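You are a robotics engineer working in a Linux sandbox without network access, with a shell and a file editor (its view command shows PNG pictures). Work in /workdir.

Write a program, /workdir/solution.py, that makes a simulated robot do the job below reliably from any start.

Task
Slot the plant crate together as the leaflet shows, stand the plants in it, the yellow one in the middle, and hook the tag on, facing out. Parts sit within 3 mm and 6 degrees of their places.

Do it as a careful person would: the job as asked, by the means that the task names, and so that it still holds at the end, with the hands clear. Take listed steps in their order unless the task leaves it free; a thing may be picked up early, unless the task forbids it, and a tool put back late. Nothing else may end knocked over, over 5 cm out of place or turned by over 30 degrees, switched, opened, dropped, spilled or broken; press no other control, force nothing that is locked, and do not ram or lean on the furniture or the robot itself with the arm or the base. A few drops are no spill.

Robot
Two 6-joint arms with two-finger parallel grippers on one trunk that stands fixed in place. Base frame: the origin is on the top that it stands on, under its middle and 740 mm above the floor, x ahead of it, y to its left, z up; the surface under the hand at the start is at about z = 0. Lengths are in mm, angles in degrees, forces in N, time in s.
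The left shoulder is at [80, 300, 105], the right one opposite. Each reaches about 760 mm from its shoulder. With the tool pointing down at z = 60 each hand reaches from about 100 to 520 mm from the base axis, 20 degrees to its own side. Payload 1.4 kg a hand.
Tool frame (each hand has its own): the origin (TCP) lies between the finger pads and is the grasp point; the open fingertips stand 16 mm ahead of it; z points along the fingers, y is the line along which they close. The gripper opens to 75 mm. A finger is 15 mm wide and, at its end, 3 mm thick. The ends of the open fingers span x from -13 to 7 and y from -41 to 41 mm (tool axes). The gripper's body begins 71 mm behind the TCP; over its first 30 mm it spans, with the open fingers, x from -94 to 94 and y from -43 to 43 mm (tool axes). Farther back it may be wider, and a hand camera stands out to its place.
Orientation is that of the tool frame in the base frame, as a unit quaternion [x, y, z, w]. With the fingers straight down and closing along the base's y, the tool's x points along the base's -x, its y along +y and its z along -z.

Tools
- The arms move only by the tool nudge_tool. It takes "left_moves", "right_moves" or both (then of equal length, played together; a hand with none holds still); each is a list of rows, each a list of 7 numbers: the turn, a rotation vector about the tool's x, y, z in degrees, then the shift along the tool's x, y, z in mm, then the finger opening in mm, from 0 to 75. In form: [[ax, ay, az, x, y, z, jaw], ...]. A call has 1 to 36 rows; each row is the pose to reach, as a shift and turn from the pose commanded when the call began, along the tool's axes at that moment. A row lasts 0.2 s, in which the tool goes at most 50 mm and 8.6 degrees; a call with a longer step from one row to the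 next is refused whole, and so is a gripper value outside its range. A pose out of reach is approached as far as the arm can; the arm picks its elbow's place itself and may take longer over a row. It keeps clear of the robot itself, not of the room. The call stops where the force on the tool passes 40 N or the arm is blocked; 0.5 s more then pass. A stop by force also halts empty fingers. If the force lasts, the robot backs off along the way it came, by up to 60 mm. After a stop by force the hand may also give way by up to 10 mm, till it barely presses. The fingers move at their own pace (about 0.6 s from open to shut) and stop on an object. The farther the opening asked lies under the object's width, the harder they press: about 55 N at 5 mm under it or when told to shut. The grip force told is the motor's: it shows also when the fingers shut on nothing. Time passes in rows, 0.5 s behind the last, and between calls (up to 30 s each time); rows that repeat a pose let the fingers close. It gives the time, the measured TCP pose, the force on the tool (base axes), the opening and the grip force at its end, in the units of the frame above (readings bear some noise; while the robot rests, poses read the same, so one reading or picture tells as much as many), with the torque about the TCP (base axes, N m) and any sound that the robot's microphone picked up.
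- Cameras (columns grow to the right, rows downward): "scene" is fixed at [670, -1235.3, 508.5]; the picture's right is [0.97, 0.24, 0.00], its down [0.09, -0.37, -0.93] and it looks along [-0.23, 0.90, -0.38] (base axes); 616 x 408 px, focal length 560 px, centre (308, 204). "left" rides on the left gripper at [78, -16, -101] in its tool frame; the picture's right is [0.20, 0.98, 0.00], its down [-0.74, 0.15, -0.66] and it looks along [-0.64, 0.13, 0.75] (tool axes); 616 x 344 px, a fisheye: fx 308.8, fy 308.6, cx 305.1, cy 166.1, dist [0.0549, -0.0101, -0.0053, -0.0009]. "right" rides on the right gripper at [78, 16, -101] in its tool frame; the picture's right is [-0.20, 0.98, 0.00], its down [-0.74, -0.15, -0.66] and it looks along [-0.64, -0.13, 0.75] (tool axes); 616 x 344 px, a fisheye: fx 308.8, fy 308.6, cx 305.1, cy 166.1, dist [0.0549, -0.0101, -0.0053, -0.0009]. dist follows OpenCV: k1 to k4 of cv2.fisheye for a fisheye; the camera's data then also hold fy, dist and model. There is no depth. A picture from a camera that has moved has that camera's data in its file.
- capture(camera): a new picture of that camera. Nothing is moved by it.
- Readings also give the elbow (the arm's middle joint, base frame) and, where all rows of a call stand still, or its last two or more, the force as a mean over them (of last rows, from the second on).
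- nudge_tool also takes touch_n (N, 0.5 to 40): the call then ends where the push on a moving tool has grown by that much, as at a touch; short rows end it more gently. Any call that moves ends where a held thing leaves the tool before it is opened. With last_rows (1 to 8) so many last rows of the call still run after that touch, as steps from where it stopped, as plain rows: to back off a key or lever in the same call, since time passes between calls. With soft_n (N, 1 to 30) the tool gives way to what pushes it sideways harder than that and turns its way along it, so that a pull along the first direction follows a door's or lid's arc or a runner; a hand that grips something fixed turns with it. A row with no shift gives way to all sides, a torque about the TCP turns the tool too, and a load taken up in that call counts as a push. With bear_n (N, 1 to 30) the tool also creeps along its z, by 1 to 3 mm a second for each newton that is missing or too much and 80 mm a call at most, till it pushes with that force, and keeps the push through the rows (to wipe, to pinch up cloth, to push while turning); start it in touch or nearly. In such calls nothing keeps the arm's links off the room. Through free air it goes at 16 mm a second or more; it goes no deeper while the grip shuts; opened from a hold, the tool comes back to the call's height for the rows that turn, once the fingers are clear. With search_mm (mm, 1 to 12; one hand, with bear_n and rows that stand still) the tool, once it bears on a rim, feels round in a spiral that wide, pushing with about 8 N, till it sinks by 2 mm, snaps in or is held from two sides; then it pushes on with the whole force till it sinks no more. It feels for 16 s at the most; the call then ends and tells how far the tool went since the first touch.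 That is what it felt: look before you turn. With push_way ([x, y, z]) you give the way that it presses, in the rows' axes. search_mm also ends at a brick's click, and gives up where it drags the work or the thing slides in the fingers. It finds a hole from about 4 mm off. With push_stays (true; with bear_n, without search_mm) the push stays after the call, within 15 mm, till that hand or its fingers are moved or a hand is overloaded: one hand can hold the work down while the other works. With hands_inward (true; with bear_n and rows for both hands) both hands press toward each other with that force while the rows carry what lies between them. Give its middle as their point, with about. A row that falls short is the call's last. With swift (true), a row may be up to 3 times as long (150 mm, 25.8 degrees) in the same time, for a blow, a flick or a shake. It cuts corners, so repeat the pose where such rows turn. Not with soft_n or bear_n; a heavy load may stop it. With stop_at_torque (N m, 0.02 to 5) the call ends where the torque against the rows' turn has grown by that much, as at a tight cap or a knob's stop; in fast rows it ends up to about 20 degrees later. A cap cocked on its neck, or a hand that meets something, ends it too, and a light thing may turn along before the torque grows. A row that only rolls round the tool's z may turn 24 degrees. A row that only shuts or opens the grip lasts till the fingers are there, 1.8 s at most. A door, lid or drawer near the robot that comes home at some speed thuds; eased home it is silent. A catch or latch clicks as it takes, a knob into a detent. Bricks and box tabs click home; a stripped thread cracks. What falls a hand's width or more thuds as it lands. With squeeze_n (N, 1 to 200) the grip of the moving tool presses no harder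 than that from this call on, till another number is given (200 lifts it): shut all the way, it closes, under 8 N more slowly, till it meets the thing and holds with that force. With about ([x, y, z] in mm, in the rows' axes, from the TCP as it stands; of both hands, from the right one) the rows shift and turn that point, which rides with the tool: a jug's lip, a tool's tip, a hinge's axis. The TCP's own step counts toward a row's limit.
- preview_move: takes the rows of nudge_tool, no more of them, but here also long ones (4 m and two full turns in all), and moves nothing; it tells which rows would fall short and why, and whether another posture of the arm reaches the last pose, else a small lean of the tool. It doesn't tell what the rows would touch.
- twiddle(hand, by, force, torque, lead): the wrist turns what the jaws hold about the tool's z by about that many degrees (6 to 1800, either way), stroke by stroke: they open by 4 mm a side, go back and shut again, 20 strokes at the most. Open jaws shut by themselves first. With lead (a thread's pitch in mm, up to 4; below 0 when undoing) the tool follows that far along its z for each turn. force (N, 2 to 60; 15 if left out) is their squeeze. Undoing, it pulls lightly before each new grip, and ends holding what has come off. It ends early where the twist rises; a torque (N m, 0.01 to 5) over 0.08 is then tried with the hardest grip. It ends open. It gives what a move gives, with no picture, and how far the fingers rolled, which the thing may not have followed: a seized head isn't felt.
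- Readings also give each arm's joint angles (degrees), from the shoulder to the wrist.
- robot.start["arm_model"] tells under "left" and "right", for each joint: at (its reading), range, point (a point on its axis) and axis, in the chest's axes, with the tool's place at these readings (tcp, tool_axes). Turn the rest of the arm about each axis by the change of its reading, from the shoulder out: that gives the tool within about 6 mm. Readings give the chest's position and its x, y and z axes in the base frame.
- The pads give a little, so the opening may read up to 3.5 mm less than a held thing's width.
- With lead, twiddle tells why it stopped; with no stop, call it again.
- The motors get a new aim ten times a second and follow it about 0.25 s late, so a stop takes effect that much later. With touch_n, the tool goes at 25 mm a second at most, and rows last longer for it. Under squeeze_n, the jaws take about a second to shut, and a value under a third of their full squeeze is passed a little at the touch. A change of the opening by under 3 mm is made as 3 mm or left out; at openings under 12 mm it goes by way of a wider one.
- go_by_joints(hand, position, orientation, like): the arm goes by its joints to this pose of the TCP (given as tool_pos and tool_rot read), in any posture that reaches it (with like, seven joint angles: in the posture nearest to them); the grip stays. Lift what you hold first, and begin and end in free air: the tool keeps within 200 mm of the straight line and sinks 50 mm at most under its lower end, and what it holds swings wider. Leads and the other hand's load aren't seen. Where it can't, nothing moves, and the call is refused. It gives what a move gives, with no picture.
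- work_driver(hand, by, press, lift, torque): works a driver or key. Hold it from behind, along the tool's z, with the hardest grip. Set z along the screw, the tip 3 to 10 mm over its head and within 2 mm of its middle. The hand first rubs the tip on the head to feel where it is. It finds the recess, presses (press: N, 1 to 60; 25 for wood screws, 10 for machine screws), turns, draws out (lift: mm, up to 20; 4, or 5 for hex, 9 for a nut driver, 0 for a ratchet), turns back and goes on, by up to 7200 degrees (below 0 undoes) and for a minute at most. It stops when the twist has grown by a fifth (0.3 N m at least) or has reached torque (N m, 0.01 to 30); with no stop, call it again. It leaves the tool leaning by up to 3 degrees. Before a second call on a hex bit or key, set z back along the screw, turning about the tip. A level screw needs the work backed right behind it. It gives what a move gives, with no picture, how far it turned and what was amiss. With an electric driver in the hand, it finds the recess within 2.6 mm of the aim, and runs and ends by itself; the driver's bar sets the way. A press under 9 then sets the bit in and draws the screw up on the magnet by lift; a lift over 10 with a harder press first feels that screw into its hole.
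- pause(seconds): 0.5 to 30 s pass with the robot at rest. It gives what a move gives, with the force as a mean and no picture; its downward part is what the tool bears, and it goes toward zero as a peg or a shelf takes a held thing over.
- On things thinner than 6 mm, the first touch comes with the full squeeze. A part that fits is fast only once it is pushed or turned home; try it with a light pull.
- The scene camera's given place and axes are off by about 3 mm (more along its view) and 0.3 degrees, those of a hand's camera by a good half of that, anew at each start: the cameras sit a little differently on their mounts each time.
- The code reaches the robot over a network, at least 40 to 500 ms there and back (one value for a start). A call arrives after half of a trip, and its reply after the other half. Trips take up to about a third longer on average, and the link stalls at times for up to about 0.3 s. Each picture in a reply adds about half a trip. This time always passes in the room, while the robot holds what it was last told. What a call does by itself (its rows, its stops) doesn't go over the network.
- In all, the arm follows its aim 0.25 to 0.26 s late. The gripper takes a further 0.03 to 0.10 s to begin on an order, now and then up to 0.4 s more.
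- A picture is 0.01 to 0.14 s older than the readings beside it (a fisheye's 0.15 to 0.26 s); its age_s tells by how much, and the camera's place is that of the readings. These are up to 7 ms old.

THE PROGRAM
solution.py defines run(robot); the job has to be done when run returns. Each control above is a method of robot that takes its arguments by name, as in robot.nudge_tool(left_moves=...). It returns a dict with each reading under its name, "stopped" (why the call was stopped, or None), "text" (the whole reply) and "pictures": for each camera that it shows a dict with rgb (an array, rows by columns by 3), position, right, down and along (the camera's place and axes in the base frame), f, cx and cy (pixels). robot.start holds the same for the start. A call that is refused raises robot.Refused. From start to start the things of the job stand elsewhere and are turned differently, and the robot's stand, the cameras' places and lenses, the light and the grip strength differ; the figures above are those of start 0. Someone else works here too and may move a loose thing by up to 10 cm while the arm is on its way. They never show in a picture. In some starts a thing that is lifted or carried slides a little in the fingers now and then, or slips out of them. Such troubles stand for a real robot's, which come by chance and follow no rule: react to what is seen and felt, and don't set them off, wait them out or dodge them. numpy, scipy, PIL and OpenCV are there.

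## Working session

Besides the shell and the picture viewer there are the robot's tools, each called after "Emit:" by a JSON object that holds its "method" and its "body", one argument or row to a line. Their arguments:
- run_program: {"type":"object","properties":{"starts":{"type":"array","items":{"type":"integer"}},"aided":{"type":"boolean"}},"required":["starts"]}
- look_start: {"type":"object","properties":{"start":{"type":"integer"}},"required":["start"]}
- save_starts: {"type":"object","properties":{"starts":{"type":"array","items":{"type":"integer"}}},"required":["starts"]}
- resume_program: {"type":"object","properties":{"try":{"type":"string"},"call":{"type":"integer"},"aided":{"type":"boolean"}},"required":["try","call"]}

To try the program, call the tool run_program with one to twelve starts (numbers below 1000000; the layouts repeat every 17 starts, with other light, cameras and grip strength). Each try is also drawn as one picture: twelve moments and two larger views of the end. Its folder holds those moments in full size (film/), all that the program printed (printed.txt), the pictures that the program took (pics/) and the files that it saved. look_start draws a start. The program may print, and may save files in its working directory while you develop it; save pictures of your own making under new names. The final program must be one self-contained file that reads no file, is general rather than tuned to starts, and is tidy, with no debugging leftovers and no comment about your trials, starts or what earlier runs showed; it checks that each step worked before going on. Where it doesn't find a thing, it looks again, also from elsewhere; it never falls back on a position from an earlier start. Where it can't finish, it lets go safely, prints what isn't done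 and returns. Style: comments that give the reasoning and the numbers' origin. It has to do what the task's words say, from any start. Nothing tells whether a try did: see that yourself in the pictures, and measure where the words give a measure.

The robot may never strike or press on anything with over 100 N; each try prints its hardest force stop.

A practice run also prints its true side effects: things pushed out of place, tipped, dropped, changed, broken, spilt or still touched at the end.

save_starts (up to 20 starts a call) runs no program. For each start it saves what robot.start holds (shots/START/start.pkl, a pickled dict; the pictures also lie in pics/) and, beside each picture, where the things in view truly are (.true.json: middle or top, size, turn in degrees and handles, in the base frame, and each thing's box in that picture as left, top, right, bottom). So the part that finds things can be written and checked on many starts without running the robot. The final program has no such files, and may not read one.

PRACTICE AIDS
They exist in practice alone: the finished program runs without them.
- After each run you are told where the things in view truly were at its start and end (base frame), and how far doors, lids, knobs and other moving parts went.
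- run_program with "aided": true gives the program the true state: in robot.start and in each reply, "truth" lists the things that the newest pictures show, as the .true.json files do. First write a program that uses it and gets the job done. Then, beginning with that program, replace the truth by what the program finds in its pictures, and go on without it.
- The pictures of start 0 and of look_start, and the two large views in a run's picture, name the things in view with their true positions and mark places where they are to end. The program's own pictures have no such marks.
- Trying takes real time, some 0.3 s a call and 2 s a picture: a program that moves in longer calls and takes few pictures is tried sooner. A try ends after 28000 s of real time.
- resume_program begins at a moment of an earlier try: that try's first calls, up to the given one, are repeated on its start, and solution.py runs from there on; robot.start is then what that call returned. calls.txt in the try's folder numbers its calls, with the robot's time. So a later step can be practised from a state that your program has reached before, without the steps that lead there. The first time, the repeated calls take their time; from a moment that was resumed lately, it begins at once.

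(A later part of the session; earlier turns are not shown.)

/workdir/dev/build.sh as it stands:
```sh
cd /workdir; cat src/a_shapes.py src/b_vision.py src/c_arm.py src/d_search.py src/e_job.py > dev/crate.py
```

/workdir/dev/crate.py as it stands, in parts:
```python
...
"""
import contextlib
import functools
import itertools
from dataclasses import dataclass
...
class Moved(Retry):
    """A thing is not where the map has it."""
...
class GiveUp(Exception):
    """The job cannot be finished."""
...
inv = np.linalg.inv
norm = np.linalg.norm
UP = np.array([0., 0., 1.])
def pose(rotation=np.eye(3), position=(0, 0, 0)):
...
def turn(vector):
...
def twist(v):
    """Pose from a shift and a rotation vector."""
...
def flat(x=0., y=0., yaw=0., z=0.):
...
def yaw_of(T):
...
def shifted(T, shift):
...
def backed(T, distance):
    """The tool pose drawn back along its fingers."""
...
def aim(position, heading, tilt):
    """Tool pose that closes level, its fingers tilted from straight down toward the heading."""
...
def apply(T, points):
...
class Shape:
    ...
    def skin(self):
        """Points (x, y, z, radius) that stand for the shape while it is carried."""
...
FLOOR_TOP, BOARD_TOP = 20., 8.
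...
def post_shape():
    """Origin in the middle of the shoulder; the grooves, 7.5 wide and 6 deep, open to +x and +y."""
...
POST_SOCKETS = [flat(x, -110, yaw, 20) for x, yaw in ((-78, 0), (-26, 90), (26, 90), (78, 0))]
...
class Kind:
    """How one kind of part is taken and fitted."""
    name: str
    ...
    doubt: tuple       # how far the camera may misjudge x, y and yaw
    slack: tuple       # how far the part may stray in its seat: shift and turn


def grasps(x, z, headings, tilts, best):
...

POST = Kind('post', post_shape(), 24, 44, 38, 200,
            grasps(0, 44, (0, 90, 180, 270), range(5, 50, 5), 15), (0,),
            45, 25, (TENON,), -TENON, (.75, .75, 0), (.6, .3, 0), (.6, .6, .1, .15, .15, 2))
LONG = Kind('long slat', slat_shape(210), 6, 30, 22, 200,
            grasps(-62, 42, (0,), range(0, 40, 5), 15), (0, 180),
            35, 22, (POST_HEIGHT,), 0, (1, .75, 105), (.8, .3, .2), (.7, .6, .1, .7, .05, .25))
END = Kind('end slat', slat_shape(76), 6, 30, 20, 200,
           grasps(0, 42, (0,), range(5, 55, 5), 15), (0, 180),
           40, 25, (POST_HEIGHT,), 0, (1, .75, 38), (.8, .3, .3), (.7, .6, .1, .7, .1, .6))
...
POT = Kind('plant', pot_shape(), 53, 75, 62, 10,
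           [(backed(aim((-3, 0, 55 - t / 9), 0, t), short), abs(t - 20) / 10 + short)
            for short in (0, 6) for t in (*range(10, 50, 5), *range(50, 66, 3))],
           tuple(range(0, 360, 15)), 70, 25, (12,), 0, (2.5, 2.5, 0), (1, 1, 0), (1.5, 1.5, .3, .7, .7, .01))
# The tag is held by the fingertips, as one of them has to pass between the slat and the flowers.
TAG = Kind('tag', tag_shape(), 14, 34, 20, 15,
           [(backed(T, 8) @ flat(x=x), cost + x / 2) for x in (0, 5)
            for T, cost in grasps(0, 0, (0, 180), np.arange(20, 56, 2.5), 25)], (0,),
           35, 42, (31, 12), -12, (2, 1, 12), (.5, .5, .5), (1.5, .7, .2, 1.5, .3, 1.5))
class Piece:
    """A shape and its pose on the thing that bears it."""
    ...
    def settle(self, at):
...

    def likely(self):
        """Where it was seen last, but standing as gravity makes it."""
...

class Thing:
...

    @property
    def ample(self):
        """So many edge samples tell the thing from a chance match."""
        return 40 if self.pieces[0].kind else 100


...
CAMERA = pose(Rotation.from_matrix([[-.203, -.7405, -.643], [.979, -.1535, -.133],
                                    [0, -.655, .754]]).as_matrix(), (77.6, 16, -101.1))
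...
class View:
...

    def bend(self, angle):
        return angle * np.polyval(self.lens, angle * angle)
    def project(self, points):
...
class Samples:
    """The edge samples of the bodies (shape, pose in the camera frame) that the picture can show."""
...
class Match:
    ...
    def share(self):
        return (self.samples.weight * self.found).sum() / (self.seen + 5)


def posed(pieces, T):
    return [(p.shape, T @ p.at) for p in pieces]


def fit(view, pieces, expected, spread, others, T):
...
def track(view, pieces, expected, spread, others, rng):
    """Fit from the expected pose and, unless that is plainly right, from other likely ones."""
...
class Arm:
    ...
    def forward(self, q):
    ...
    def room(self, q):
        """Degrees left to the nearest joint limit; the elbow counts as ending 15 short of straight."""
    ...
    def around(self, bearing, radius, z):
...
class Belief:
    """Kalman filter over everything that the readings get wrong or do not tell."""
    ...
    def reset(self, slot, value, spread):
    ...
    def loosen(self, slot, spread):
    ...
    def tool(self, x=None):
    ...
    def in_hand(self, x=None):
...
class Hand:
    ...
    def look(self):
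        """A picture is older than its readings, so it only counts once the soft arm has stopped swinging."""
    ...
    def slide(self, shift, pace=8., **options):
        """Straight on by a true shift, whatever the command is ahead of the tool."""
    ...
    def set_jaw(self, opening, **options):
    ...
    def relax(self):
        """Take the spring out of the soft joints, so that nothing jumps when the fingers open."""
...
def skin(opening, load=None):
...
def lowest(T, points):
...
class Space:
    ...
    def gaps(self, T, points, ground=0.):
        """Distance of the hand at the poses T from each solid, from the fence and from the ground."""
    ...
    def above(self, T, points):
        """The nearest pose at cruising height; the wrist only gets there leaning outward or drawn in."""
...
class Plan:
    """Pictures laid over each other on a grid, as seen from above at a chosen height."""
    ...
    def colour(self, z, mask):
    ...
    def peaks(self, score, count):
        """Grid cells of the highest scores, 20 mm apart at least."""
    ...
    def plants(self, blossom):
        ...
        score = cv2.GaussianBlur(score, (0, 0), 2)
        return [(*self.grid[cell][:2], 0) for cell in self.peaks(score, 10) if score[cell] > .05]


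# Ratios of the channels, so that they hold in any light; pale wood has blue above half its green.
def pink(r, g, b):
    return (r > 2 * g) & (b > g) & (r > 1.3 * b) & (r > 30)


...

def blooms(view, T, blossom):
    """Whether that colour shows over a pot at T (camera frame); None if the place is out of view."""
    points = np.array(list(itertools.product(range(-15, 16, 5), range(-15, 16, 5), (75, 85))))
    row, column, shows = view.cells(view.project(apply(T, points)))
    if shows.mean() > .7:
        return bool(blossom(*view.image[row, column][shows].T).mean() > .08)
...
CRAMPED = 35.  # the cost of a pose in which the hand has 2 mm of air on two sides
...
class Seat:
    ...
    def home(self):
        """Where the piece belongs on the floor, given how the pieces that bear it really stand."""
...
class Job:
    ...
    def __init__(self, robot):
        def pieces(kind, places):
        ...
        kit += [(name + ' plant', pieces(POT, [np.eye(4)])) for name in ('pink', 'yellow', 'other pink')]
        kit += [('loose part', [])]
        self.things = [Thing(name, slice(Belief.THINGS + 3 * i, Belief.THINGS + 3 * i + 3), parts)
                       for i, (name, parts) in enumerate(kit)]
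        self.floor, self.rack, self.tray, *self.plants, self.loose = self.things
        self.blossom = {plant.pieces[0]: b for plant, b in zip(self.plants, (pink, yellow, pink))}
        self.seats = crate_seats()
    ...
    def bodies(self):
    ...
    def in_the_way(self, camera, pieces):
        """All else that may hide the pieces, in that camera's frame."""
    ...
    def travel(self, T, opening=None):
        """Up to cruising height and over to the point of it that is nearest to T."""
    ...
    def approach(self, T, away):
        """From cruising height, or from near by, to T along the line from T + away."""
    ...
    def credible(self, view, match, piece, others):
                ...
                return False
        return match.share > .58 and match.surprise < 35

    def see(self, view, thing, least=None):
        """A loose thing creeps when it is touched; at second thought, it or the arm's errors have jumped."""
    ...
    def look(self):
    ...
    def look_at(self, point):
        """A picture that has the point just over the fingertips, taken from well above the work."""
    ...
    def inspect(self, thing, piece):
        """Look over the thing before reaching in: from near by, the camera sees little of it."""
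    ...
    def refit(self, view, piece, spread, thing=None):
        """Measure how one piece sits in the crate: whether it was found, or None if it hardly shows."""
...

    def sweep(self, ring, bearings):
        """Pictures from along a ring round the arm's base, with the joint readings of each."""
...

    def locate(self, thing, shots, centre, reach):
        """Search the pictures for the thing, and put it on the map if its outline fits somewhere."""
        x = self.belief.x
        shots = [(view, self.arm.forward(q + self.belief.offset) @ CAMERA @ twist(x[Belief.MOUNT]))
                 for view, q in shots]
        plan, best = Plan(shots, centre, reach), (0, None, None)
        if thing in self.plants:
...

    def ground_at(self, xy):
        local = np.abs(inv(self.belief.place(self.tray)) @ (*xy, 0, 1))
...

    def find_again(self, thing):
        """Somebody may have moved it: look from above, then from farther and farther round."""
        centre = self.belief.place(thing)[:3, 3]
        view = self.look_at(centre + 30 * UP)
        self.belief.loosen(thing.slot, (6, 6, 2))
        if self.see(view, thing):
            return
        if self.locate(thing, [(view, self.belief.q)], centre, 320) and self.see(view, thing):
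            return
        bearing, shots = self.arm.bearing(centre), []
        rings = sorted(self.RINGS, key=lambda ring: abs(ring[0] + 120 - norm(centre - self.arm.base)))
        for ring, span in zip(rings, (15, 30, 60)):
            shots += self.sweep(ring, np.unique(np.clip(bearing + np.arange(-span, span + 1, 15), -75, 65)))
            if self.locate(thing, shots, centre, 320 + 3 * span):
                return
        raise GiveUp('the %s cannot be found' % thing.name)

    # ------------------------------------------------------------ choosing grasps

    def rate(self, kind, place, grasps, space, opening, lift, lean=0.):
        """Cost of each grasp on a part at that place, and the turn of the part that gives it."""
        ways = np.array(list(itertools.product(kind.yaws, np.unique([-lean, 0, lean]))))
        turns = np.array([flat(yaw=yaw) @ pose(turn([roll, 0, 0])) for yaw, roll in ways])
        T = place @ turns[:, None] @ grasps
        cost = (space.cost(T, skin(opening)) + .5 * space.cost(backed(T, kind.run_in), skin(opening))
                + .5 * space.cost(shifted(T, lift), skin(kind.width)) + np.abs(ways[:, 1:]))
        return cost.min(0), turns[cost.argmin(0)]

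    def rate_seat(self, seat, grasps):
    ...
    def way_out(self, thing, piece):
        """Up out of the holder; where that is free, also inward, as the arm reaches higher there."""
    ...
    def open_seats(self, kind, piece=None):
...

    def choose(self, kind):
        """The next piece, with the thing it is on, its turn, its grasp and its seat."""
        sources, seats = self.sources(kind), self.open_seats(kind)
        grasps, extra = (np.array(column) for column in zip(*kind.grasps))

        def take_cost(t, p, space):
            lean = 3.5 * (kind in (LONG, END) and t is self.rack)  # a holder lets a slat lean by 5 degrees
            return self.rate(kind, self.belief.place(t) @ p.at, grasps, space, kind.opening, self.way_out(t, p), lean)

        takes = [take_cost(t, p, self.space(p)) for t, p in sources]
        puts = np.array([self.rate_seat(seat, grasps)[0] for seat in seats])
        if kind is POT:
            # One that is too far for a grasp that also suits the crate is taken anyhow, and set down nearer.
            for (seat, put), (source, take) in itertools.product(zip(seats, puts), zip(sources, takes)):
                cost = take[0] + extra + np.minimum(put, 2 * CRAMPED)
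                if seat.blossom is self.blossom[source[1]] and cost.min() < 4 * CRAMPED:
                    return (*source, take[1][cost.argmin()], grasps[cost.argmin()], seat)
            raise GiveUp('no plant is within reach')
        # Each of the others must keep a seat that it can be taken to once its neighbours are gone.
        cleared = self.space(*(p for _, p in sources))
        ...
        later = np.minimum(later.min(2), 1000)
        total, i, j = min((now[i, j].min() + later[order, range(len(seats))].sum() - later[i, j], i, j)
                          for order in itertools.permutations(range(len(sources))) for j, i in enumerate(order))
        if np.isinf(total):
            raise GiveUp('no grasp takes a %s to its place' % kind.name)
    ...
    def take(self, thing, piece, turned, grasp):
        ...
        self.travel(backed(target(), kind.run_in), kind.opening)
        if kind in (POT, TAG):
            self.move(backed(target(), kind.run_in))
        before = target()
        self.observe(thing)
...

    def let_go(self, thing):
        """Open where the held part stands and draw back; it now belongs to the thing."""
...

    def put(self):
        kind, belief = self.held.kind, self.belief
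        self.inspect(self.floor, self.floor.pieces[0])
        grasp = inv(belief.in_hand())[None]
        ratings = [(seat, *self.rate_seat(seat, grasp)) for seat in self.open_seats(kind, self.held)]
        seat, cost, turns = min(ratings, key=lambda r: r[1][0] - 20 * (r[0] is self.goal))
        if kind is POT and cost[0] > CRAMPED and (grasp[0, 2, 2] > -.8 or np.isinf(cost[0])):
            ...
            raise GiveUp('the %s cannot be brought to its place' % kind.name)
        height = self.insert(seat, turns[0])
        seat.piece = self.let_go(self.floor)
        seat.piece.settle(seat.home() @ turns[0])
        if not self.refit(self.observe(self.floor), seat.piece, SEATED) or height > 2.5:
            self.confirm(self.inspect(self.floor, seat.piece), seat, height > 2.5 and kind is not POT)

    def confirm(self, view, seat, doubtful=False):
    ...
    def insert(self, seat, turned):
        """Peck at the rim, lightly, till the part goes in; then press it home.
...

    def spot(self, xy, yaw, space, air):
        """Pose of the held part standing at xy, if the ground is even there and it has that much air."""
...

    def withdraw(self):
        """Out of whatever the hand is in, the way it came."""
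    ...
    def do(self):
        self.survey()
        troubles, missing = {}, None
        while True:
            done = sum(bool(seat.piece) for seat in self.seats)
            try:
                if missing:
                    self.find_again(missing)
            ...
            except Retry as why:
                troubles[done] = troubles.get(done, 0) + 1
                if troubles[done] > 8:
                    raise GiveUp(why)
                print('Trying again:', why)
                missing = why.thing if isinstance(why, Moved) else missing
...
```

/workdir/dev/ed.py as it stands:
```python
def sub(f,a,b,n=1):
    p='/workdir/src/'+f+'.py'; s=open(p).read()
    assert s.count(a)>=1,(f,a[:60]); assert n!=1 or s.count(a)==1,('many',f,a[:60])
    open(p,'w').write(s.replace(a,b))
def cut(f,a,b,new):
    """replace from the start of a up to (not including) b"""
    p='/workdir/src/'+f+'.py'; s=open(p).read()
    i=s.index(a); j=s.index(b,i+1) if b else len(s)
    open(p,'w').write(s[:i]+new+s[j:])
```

View /workdir/v/p.png

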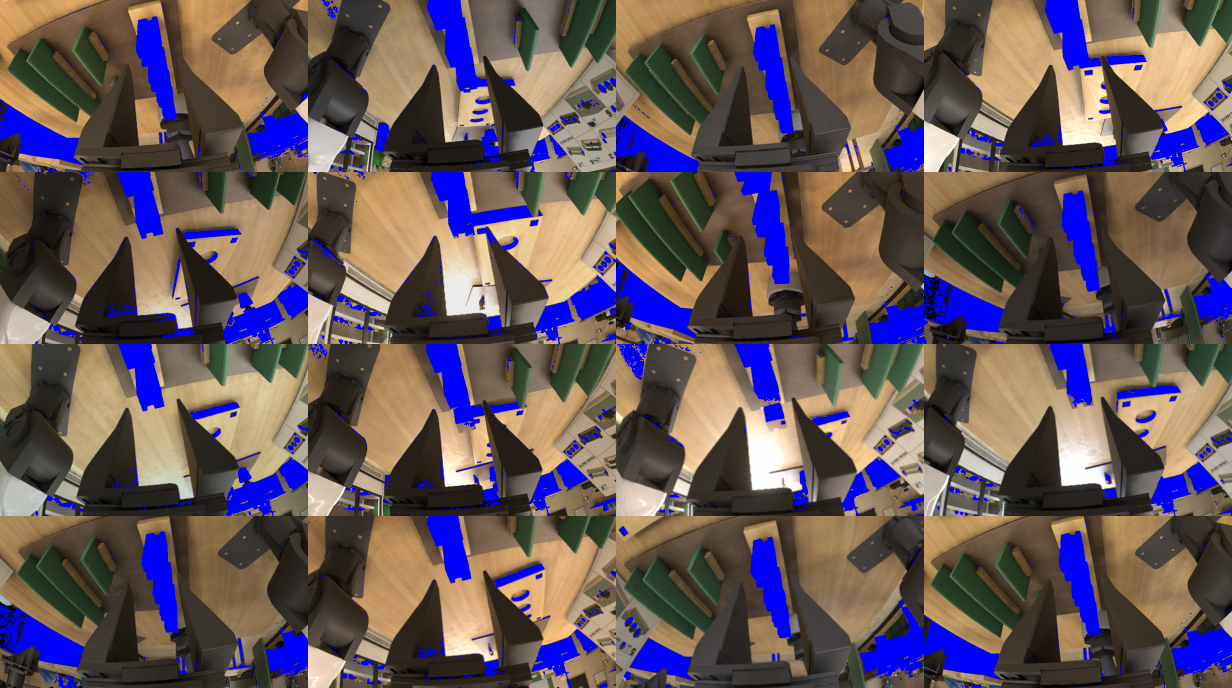

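```bash
cd /workdir; cp dev/crate.py dev/crate_024.py; cp -r src dev/src_024; python - <<'E'
import sys; sys.path.insert(0,'dev')
from ed import *
# ---- kinds
sub('a_shapes',"""    slack: tuple       # how far the part may stray in its seat: shift and turn
""","""    slack: tuple       # how far the part may stray in its seat: shift and turn
    rescues: list = () # grasps for when it lies on its side
""")
sub('a_shapes',"""POST = Kind('post', post_shape(), 24, 44, 38, 200,""","""def rescues(heights, headings, shorts):
    \"\"\"The hand clears the table at tilts from -50 to 60: a part held otherwise cannot be stood up at once.\"\"\"
    return [(backed(aim((0, 0, z), h, t), short), short + (0 if -50 <= t <= 60 else 50 + abs(t) / 5))
            for z, h, short in itertools.product(heights, headings, shorts)
            for t in (*range(-120, -39, 10), *range(50, 141, 10))]


POST = Kind('post', post_shape(), 24, 44, 38, 200,""")
sub('a_shapes',"(.6, .6, .1, .15, .15, 2))","(.6, .6, .1, .15, .15, 2),\n            rescues((44, 30, 14), (0, 90, 180, 270), (8, 11)))")
sub('a_shapes',"(1.5, 1.5, .3, .7, .7, .01))","(1.5, 1.5, .3, .7, .7, .01),\n           rescues((45,), (0,), (3, 8)))")
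sub('a_shapes',"""    def likely(self):""","""    @property
    def lies(self):
        return self.at[2, 2] < .7

    def likely(self):""")
sub('a_shapes',"import contextlib\n","import contextlib\nimport copy\n")
# ---- vision
sub('b_vision',"""    def bend(self, angle):""","""    def without(self, bodies):
        \"\"\"The same picture with these bodies (shape, pose in the camera frame) masked out too.\"\"\"
        view = copy.copy(self)
        view.free, view.maps = self.free.copy(), {}
        for shape, T in bodies:
            outline = self.project(apply(T, shape.skin()[:, :3])).astype(np.int32)
            cv2.fillConvexPoly(view.free, cv2.convexHull(outline), 0)
        return view

    def bend(self, angle):""")
sub('b_vision',"""        return (self.samples.weight * self.found).sum() / (self.seen + 5)
""","""        return (self.samples.weight * self.found).sum() / (self.seen + 5)

    @property
    def evidence(self):
        \"\"\"Edges found less edges missed: unlike the share, it tells a grooved face from a plain one.\"\"\"
        return self.seen * (self.share - .6)
""")
# ---- search
sub('d_search',"""        return [(*self.grid[cell][:2], 0) for cell in self.peaks(score, 10) if score[cell] > .05]
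""","""        return [(*self.grid[cell][:2], 0) for cell in self.peaks(score, 10) if score[cell] > .05]

    def patches(self, z):
        \"\"\"Middles of the reddish patches at that height.\"\"\"
        score = cv2.GaussianBlur(self.colour(z, reddish), (0, 0), 3.5)
        return [self.grid[cell] + z * UP for cell in self.peaks(score, 4) if score[cell] > .35]
""")
sub('d_search',"""def blooms(view, T, blossom):
    \"\"\"Whether that colour shows over a pot at T (camera frame); None if the place is out of view.\"\"\"""","""def reddish(r, g, b):
    \"\"\"Posts and pots: clearly redder than the table, which is most of the wood in any picture.\"\"\"
    ratio = (r + 5) / (g + 5)
    return ratio > 1.11 * np.median(ratio[r > b])


def blooms(view, T, blossom):
    \"\"\"Whether that colour shows over a pot at T (camera frame); None if it is out of view or behind the pot.\"\"\"""")
sub('d_search',"    if shows.mean() > .7:","    if shows.mean() > .7 and inv(T)[2, 3] > 0:")
# ---- job
sub('e_job',"        kit += [('loose part', [])]\n","        kit += [('loose part', []) for _ in POST_SOCKETS]\n")
sub('e_job',"        self.floor, self.rack, self.tray, *self.plants, self.loose = self.things\n",
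"        (self.floor, self.rack, self.tray), self.plants, self.spares = self.things[:3], self.things[3:6], self.things[6:]\n")
sub('e_job',"        return match.share > .58 and match.surprise < 35\n",
"""        # A board that is off by one socket still has over half of its many edges in place.
        return match.share > (.68 if match.seen > 300 else .58) and match.surprise < 35
""")
sub('e_job',"""    def locate(self, thing, shots, centre, reach):
        \"\"\"Search the pictures for the thing, and put it on the map if its outline fits somewhere.\"\"\"
        x = self.belief.x
        shots = [(view, self.arm.forward(q + self.belief.offset) @ CAMERA @ twist(x[Belief.MOUNT]))
                 for view, q in shots]
        plan,""","""    def cameras(self, shots):
        mount = CAMERA @ twist(self.belief.x[Belief.MOUNT])
        return [(view, self.arm.forward(q + self.belief.offset) @ mount) for view, q in shots]

    def locate(self, thing, shots, centre, reach):
        \"\"\"Search the pictures for the thing, and put it on the map if its outline fits somewhere.\"\"\"
        shots = self.cameras(shots)
        plan,""")
sub('e_job',"""    def ground_at(self, xy):""","""    def locate_lying(self, thing, shots, centre, reach):
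        \"\"\"The same for a post or a pot on its side: every way round is tried on each reddish patch.\"\"\"
        piece = thing.pieces[0]
        bare, shots = [Piece(piece.shape)], self.cameras(shots)
        parts = [(p.shape, T) for p, T in self.bodies() if p.kind and p is not piece]
        plan = Plan([(view.without([(s, inv(camera) @ T) for s, T in parts]), camera) for view, camera in shots],
                    centre, reach)
        rolls = (0,) if piece.kind is POT else range(0, 360, 90)
        ways = [flat(yaw=yaw) @ pose(turn([0, 90, 0])) @ flat(yaw=roll, z=-25)
                for yaw in range(0, 360, 30) for roll in rolls]

        def fitted(shot, T, spread):
            view, camera = shot
            match = track(view, bare, inv(camera) @ T, spread, self.in_the_way(camera, [piece]), self.rng)
            return match, camera @ match.T

        for point in plan.patches(piece.kind.width / 2 + BOARD_TOP):
            shots.sort(key=lambda s: -Samples(s[0], [(POT.shape, inv(s[1]) @ shifted(flat(z=-25), point))], [])
                       .weight.sum() / norm(s[1][:3, 3] - point))
            fits = [fitted(shots[0], shifted(way, point), np.diag(np.square([7, 7, 7, 10, 10, 8]))) for way in ways]
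            fits.sort(key=lambda f: -f[0].evidence)
            # A second picture, from elsewhere, settles the distance and throws out chance matches.
            pairs = [(match, *fitted(shots[1], T, match.covariance + np.diag(np.square([2, 2, 2, 1, 1, 1]))))
                     for match, T in fits[:5]]
            first, second, T = max(pairs, key=lambda p: p[0].evidence + p[1].evidence)
            if min(first.share, second.share) > .65 and min(first.seen, second.seen) > 30:
                self.enter(thing, piece, T)
                return True
        return False

    def enter(self, thing, piece, T):
        \"\"\"Put a part that is on its own on the map.\"\"\"
        self.belief.reset(thing.slot, (*T[:2, 3], 0), (4, 4, 2))
        thing.z, thing.known, thing.pieces = T[2, 3], True, [piece]
        piece.settle(pose(T[:3, :3]))

    def ground_at(self, xy):""")
cut('e_job',"    def find_again(self, thing):","    # ------------------------------------------------------------ choosing grasps",'''    def find_again(self, thing):
        """It may have been moved, or have fallen over: look from above, then from farther and farther round."""
        centre = self.belief.place(thing)[:3, 3] * (1, 1, 0)
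        view = self.look_at(centre + 30 * UP)
        self.belief.loosen(thing.slot, (6, 6, 2))
        if self.see(view, thing):
            return
        shots, piece = [(view, self.belief.q)], thing.pieces[0]

        def found(reach):
            if piece.kind is POT:
                piece.settle(np.eye(4))
            return (thing not in self.spares and self.locate(thing, shots, centre, reach)
                    or piece.kind and self.locate_lying(thing, shots, centre, reach))

        bearing = self.arm.bearing(centre)
        for side in -1, 1:
            shots.append((self.look_at(centre + turn([0, 0, bearing]) @ (-50, 70 * side, 30)), self.belief.q))
        if found(200):
            return
        rings = sorted(self.RINGS, key=lambda ring: abs(ring[0] + 120 - norm(centre - self.arm.base)))
        for ring, span in zip(rings, (15, 30, 60)):
            shots += self.sweep(ring, np.unique(np.clip(bearing + np.arange(-span, span + 1, 15), -75, 65)))
            if found(320 + 3 * span):
                return
        raise GiveUp('the %s cannot be found' % thing.name)

''')
cut('e_job',"    def choose(self, kind):","        takes = [take_cost",'''    def choose(self, kind):
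        """The next piece, with the thing it is on, its turn, its grasp and its seat, if it can go there."""
        def take_cost(t, p, space):
            lean = 3.5 * (kind in (LONG, END) and t is self.rack)  # a holder lets a slat lean by 5 degrees
            return self.rate(kind, self.belief.place(t) @ p.at, grasps, space, kind.opening, self.way_out(t, p), lean)

        for thing, piece in self.sources(kind):
            if piece.lies:
                grasps, extra = (np.array(column) for column in zip(*kind.rescues))
                cost, turns = take_cost(thing, piece, self.space(piece))
                best = (cost + extra).argmin()
                if cost[best] < 4 * CRAMPED:
                    return thing, piece, turns[best], grasps[best], None
        # One that lies too close to others may come free when they are gone.
        sources, seats = [s for s in self.sources(kind) if not s[1].lies], self.open_seats(kind)
        if not sources:
            raise GiveUp('a fallen %s is out of reach' % kind.name)
        grasps, extra = (np.array(column) for column in zip(*kind.grasps))
''')
sub('e_job',"""        total, i, j = min((now[i, j].min() + later[order, range(len(seats))].sum() - later[i, j], i, j)
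                          for order in itertools.permutations(range(len(sources))) for j, i in enumerate(order))
""","""        total, i, j = min((now[i, j].min() + later[range(len(sources)), order].sum() - later[i, j], i, j)
                          for order in itertools.permutations(range(len(seats)), len(sources))
                          for i, j in enumerate(order))
""")
cut('e_job',"    def let_go(self, thing):","    def put(self):",'''    def let_go(self):
        """Open and draw back; the held part has to be on the map by now."""
        hand, kind = self.hand, self.held.kind
        self.held = None
        hand.relax()
        hand.set_jaw(kind.release, squeeze_n=200)
        hand.slide(-kind.run_in * self.belief.tool()[:3, 2])

''')
sub('e_job',"""        kind, belief = self.held.kind, self.belief
        self.inspect(self.floor, self.floor.pieces[0])
""","""        kind, belief = self.held.kind, self.belief
        if not self.goal:
            return self.set_down()
        self.inspect(self.floor, self.floor.pieces[0])
""")
sub('e_job',"""        height = self.insert(seat, turns[0])
        seat.piece = self.let_go(self.floor)
        seat.piece.settle(seat.home() @ turns[0])
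""","""        height = self.insert(seat, turns[0])
        seat.piece = self.held
        seat.piece.settle(seat.home() @ turns[0])
        self.floor.pieces.append(seat.piece)
        self.let_go()
""")
cut('e_job',"    def spot(self, xy, yaw, space, air):","    def withdraw(self):",'''    def spot(self, T, space, air):
        """The held part's pose T let down to the ground, if that is even there and it has that much air."""
        load = self.held.shape.skin()
        grounds = {self.ground_at(point[:2]) for point in apply(T, load[:, :3])}
        place = shifted(T, (max(grounds) - lowest(T, load)) * UP)
        if len(grounds) == 1 and space.gaps(shifted(place, 25 * UP), load).min() > air:
            return place

    def free_place(self, pitch, radii, sides):
        """The best free place for the held part, pitched so about the line along which the fingers close."""
        kind, space, grasp = self.held.kind, self.space(), inv(self.belief.in_hand())
        attitude = pose(turn([0, pitch, 0])) @ flat(yaw=np.degrees(np.arctan2(grasp[0, 1], grasp[1, 1])))
        steep = np.array([T for T, cost in kind.rescues if cost < 50])
        best = 4 * CRAMPED, None
        for bearing, radius, side in itertools.product(range(-70, 20, 8), radii, sides):
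            place = self.spot(flat(*self.arm.around(bearing, radius, 0)[:2], bearing + side) @ attitude, space, 22)
            if place is None:
                continue
            cost, turns = self.rate(kind, place, grasp[None], space, kind.opening, 30 * UP)
            cost = cost[0] + norm(place[:3, 3] - self.belief.tool()[:3, 3]) / 50
            if pitch and cost < best[0]:
                cost += self.rate(kind, place, steep, space, kind.opening, 30 * UP)[0].min()
            if cost < best[0]:
                best = cost, place @ turns[0]
        return best[1]

    def set_down(self):
        """Stand the held part on a free spot, where it can be taken again from above.

        If it is held too flat for that, lay it crosswise near the base: there the wrist leans far both ways.
        """
        belief, grasp = self.belief, inv(self.belief.in_hand())
        place = self.free_place(0, range(330, 500, 30), (0,))
        if place is None:
            place = self.free_place(0, (240, 280, 320), (-90, 90))
        if place is None:
            place = self.free_place(90 * np.sign(-grasp[2, 0]), (240, 280, 320, 360), (-90, -60, 60, 90))
        if place is None:
            raise GiveUp('there is no room to set the %s down' % self.held.kind.name)
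        self.travel(shifted(place, 25 * UP) @ grasp)
        self.see(self.look(), self.tray)
        self.approach(shifted(place, -5 * UP) @ inv(belief.in_hand()), 30 * UP)
        self.release(place)

    def vacant(self, piece):
        return next(t for t in (self.plants if piece.kind is POT else self.spares) if not t.pieces)

    def release(self, place):
        """Let go of the held part, which stays by itself about at that place."""
        T = self.belief.tool() @ self.belief.in_hand()
        self.enter(self.vacant(self.held), self.held, pose(place[:3, :3], (*T[:2, 3], place[2, 3])))
        self.let_go()

    def save_plant(self):
        """The pot has slid down and hangs by its flowers: stand it up, right here if there is room."""
        belief = self.belief
        belief.grasp = inv(belief.tool()) @ shifted(belief.tool() @ belief.in_hand(), -22 * UP)
        belief.reset(Belief.GRIP, 0, (6, 2, 6, 3, 6, 3))
        self.gripped = self.hand.width
        self.look()
        T = belief.tool() @ belief.in_hand()
        place = self.spot(flat(*T[:2, 3], yaw_of(T)), self.space(), 4)
        if place is None:
            return self.set_down()
        self.hand.slide((place[2, 3] - T[2, 3] - 2) * UP, 4)
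        self.release(place)

    def recover(self):
        """Put the piece that slipped out back on the map: it may have dropped into its holder again."""
        (piece, point), (thing, at) = self.fallen, self.origin
        piece.settle(at)
        if thing.pieces and piece.kind is not POT:
            view = self.look_at((self.belief.place(thing) @ at)[:3, 3] * (1, 1, 0) + 30 * UP)
            if not self.see(view, thing):
                raise Moved(thing)
            if self.refit(view, piece, (8, 1, .5, 2, .5, 1), thing):
                piece.settle(at @ flat(x=(inv(at) @ piece.at)[0, 3]))
                thing.pieces.append(piece)
                self.fallen = None
                return
        if not piece.kind.rescues:
            raise GiveUp('a %s has fallen where it cannot be taken by its faces' % piece.kind.name)
        thing = self.vacant(piece)
        self.enter(thing, piece, flat(*point[:2], 0, self.ground_at(point[:2])))
        self.fallen = None
        raise Moved(thing)

''')
sub('e_job',"""            if kind in (POT, TAG):
                self.inspect(*self.sources(kind)[0])
""","""            sources = self.sources(kind)
            for thing, piece in sources:
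                if thing in self.spares:
                    self.find_grooves(self.inspect(thing, piece), thing, piece)
            if kind in (POT, TAG):
                self.inspect(*sources[0])
""")
sub('e_job',"""    def sweep(self, ring, bearings):""","""    def find_grooves(self, view, thing, post):
        \"\"\"A post that has been on its side may be a quarter turn off on the map.\"\"\"
        camera = self.belief.camera()
        frame, others = inv(camera) @ self.belief.place(thing), self.in_the_way(camera, [post])
        post.settle(max((post.at @ flat(yaw=yaw) for yaw in range(0, 360, 90)), key=lambda at: track(
            view, [Piece(post.shape)], frame @ at, np.eye(6), others, self.rng).evidence))

    def sweep(self, ring, bearings):""")
sub('e_job',"""        troubles, missing = {}, None
        while True:
            done = sum(bool(seat.piece) for seat in self.seats)
            try:
""","""        attempts, missing = collections.Counter(), None
        while True:
            done = sum(bool(seat.piece) for seat in self.seats)
            attempts[done] += 1
            if attempts[done] > 14:
                raise GiveUp('too many attempts at one part')
            try:
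""")
sub('e_job',"""                troubles[done] = troubles.get(done, 0) + 1
                if troubles[done] > 8:
                    raise GiveUp(why)
""","")
sub('a_shapes',"import contextlib\n","import collections\nimport contextlib\n")
E
sh dev/build.sh; python -c "
import sys; sys.path.insert(0,'dev'); import crate as C, numpy as np
for t in (60,-50,120,-100):
    G=C.aim((0,0,44),90,t); att=C.flat(yaw=np.degrees(np.arctan2(G[0,1],G[1,1])))
    p=90*np.sign(-G[2,0]); T=C.pose(C.turn([0,p,0]))@att@G
    print(t,G[2,0].round(2),(att@G)[:3,1].round(2),'lying tool z',T[:3,2].round(2))
"
```

```text
60 -0.87 [0. 1. 0.] lying tool z [-0.5   0.   -0.87]
-50 0.77 [0. 1. 0.] lying tool z [ 0.64  0.   -0.77]
120 -0.87 [0. 1. 0.] lying tool z [ 0.5   0.   -0.87]
-100 0.98 [0. 1. 0.] lying tool z [-0.17  0.   -0.98]
```

```bash
cd /workdir && cat solution.py && cat dev/inject.py && cat dev/inject.json && wc -l src/*.py && cat dev/build.sh
```

```text
import sys; sys.path.insert(0,'/workdir/dev')
from inject import run
"""practice only: go on from a saved state of an earlier try, with a made-up trouble.  Settings in dev/inject.json"""
import sys,json,pickle,time,traceback,numpy as np
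sys.path.insert(0,'/workdir/dev')
import harness as H, crate as C
class Done(Exception): pass
class Slippy(H.Rec):
    """opens the fingers for a moment once the tool has risen so far with a part in it"""
    rises=(); z0=None
    rise=property(lambda s:s.rises[0] if s.rises else None)
    def nudge_tool(s,**k):
        J=H.J; fake=False
        if not J.held: s.z0=None
        if s.rise is not None and J.held:
            if s.z0 is None: s.z0=J.arm.forward(J.hand.command)[2,3]
            rows=np.array(k['right_moves']); T=J.arm.forward(J.hand.command)
            z=C.apply(T,rows[:,3:6])[:,2]-s.z0
            if (z>s.rise).any():
                m=int((z>s.rise).argmax()); rows=np.vstack([rows,rows[-1:],rows[-1:],rows[-1:]])[:m+3]
                rows[m:m+2,6]=min(75,J.hand.width+14); k=dict(k,right_moves=rows.tolist()); H.P('slip at',s.rises.pop(0)); s.z0=None; fake=True
        r=s.r.nudge_tool(**k)
        if fake: r['stopped']='the held thing left the tool'; r['text']+=r['stopped']; H.P('INJECTED slip')
        s.log.append(('nudge_tool',k,r)); s.t=r['time']; return r
def run(robot):
    cfg=json.load(open('/workdir/dev/inject.json'))
    H.OUT=open('detail.txt','w'); H.R=R=Slippy(robot); H.hook()
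    J=H.J=H.state(cfg['try'],cfg['call']); R.rises=cfg.get('rise',[])
    exec(cfg.get('code',''),dict(J=J,C=C,np=np,H=H,shift=lambda names,*d:shift(J,names,*d)))
    J.survey=lambda:None
    n0=sum(bool(s.piece) for s in J.seats); step=J.step
    def limited():
        if sum(bool(s.piece) for s in J.seats)>=n0+cfg.get('parts',1): raise Done
        step()
    H.snap=(lambda snap:lambda *a:(J.__dict__.pop('survey',0),J.__dict__.pop('step',0),snap(*a),J.__dict__.update(step=limited)))(H.snap)
    J.step=limited
    try:
        try: J.do(); H.say('all done')
        except Done: H.say('parts done')
        except (C.GiveUp,C.Retry) as why: H.say('Stopped:',why)
        J.leave()
    except Exception: H.say(traceback.format_exc())
    finally:
        import cv2
        sys.setprofile(None); H.P('end t',R.t,'cpu %.0f'%time.process_time())
        H.snap('end'); pickle.dump(H.STATES,open('states.pkl','wb')); pickle.dump(H.OV,open('ov.pkl','wb'))
        for n,k,r in R.log:
            for p in r.get('pictures',{}).values(): p['rgb']=cv2.imencode('.png',np.ascontiguousarray(p['rgb']))[1]
        pickle.dump(R.log,open('log.pkl','wb'))
def shift(J,names,dx,dy,yaw):
    ts=[t for t in J.things if t.name in names]; c=J.belief.place(ts[0])
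    M=C.flat(dx,dy)@c@C.flat(yaw=yaw)@C.inv(c)
    for t in ts:
        T=M@J.belief.place(t); J.belief.x[t.slot]=(*T[:2,3],C.yaw_of(T))
{"try":"024_start33","call":38,"parts":1,"rise":[10,20,30,55,65,75]}
  377 src/a_shapes.py
  263 src/b_vision.py
  359 src/c_arm.py
  136 src/d_search.py
  746 src/e_job.py
 1881 total
cd /workdir; cat src/a_shapes.py src/b_vision.py src/c_arm.py src/d_search.py src/e_job.py > dev/crate.py
```

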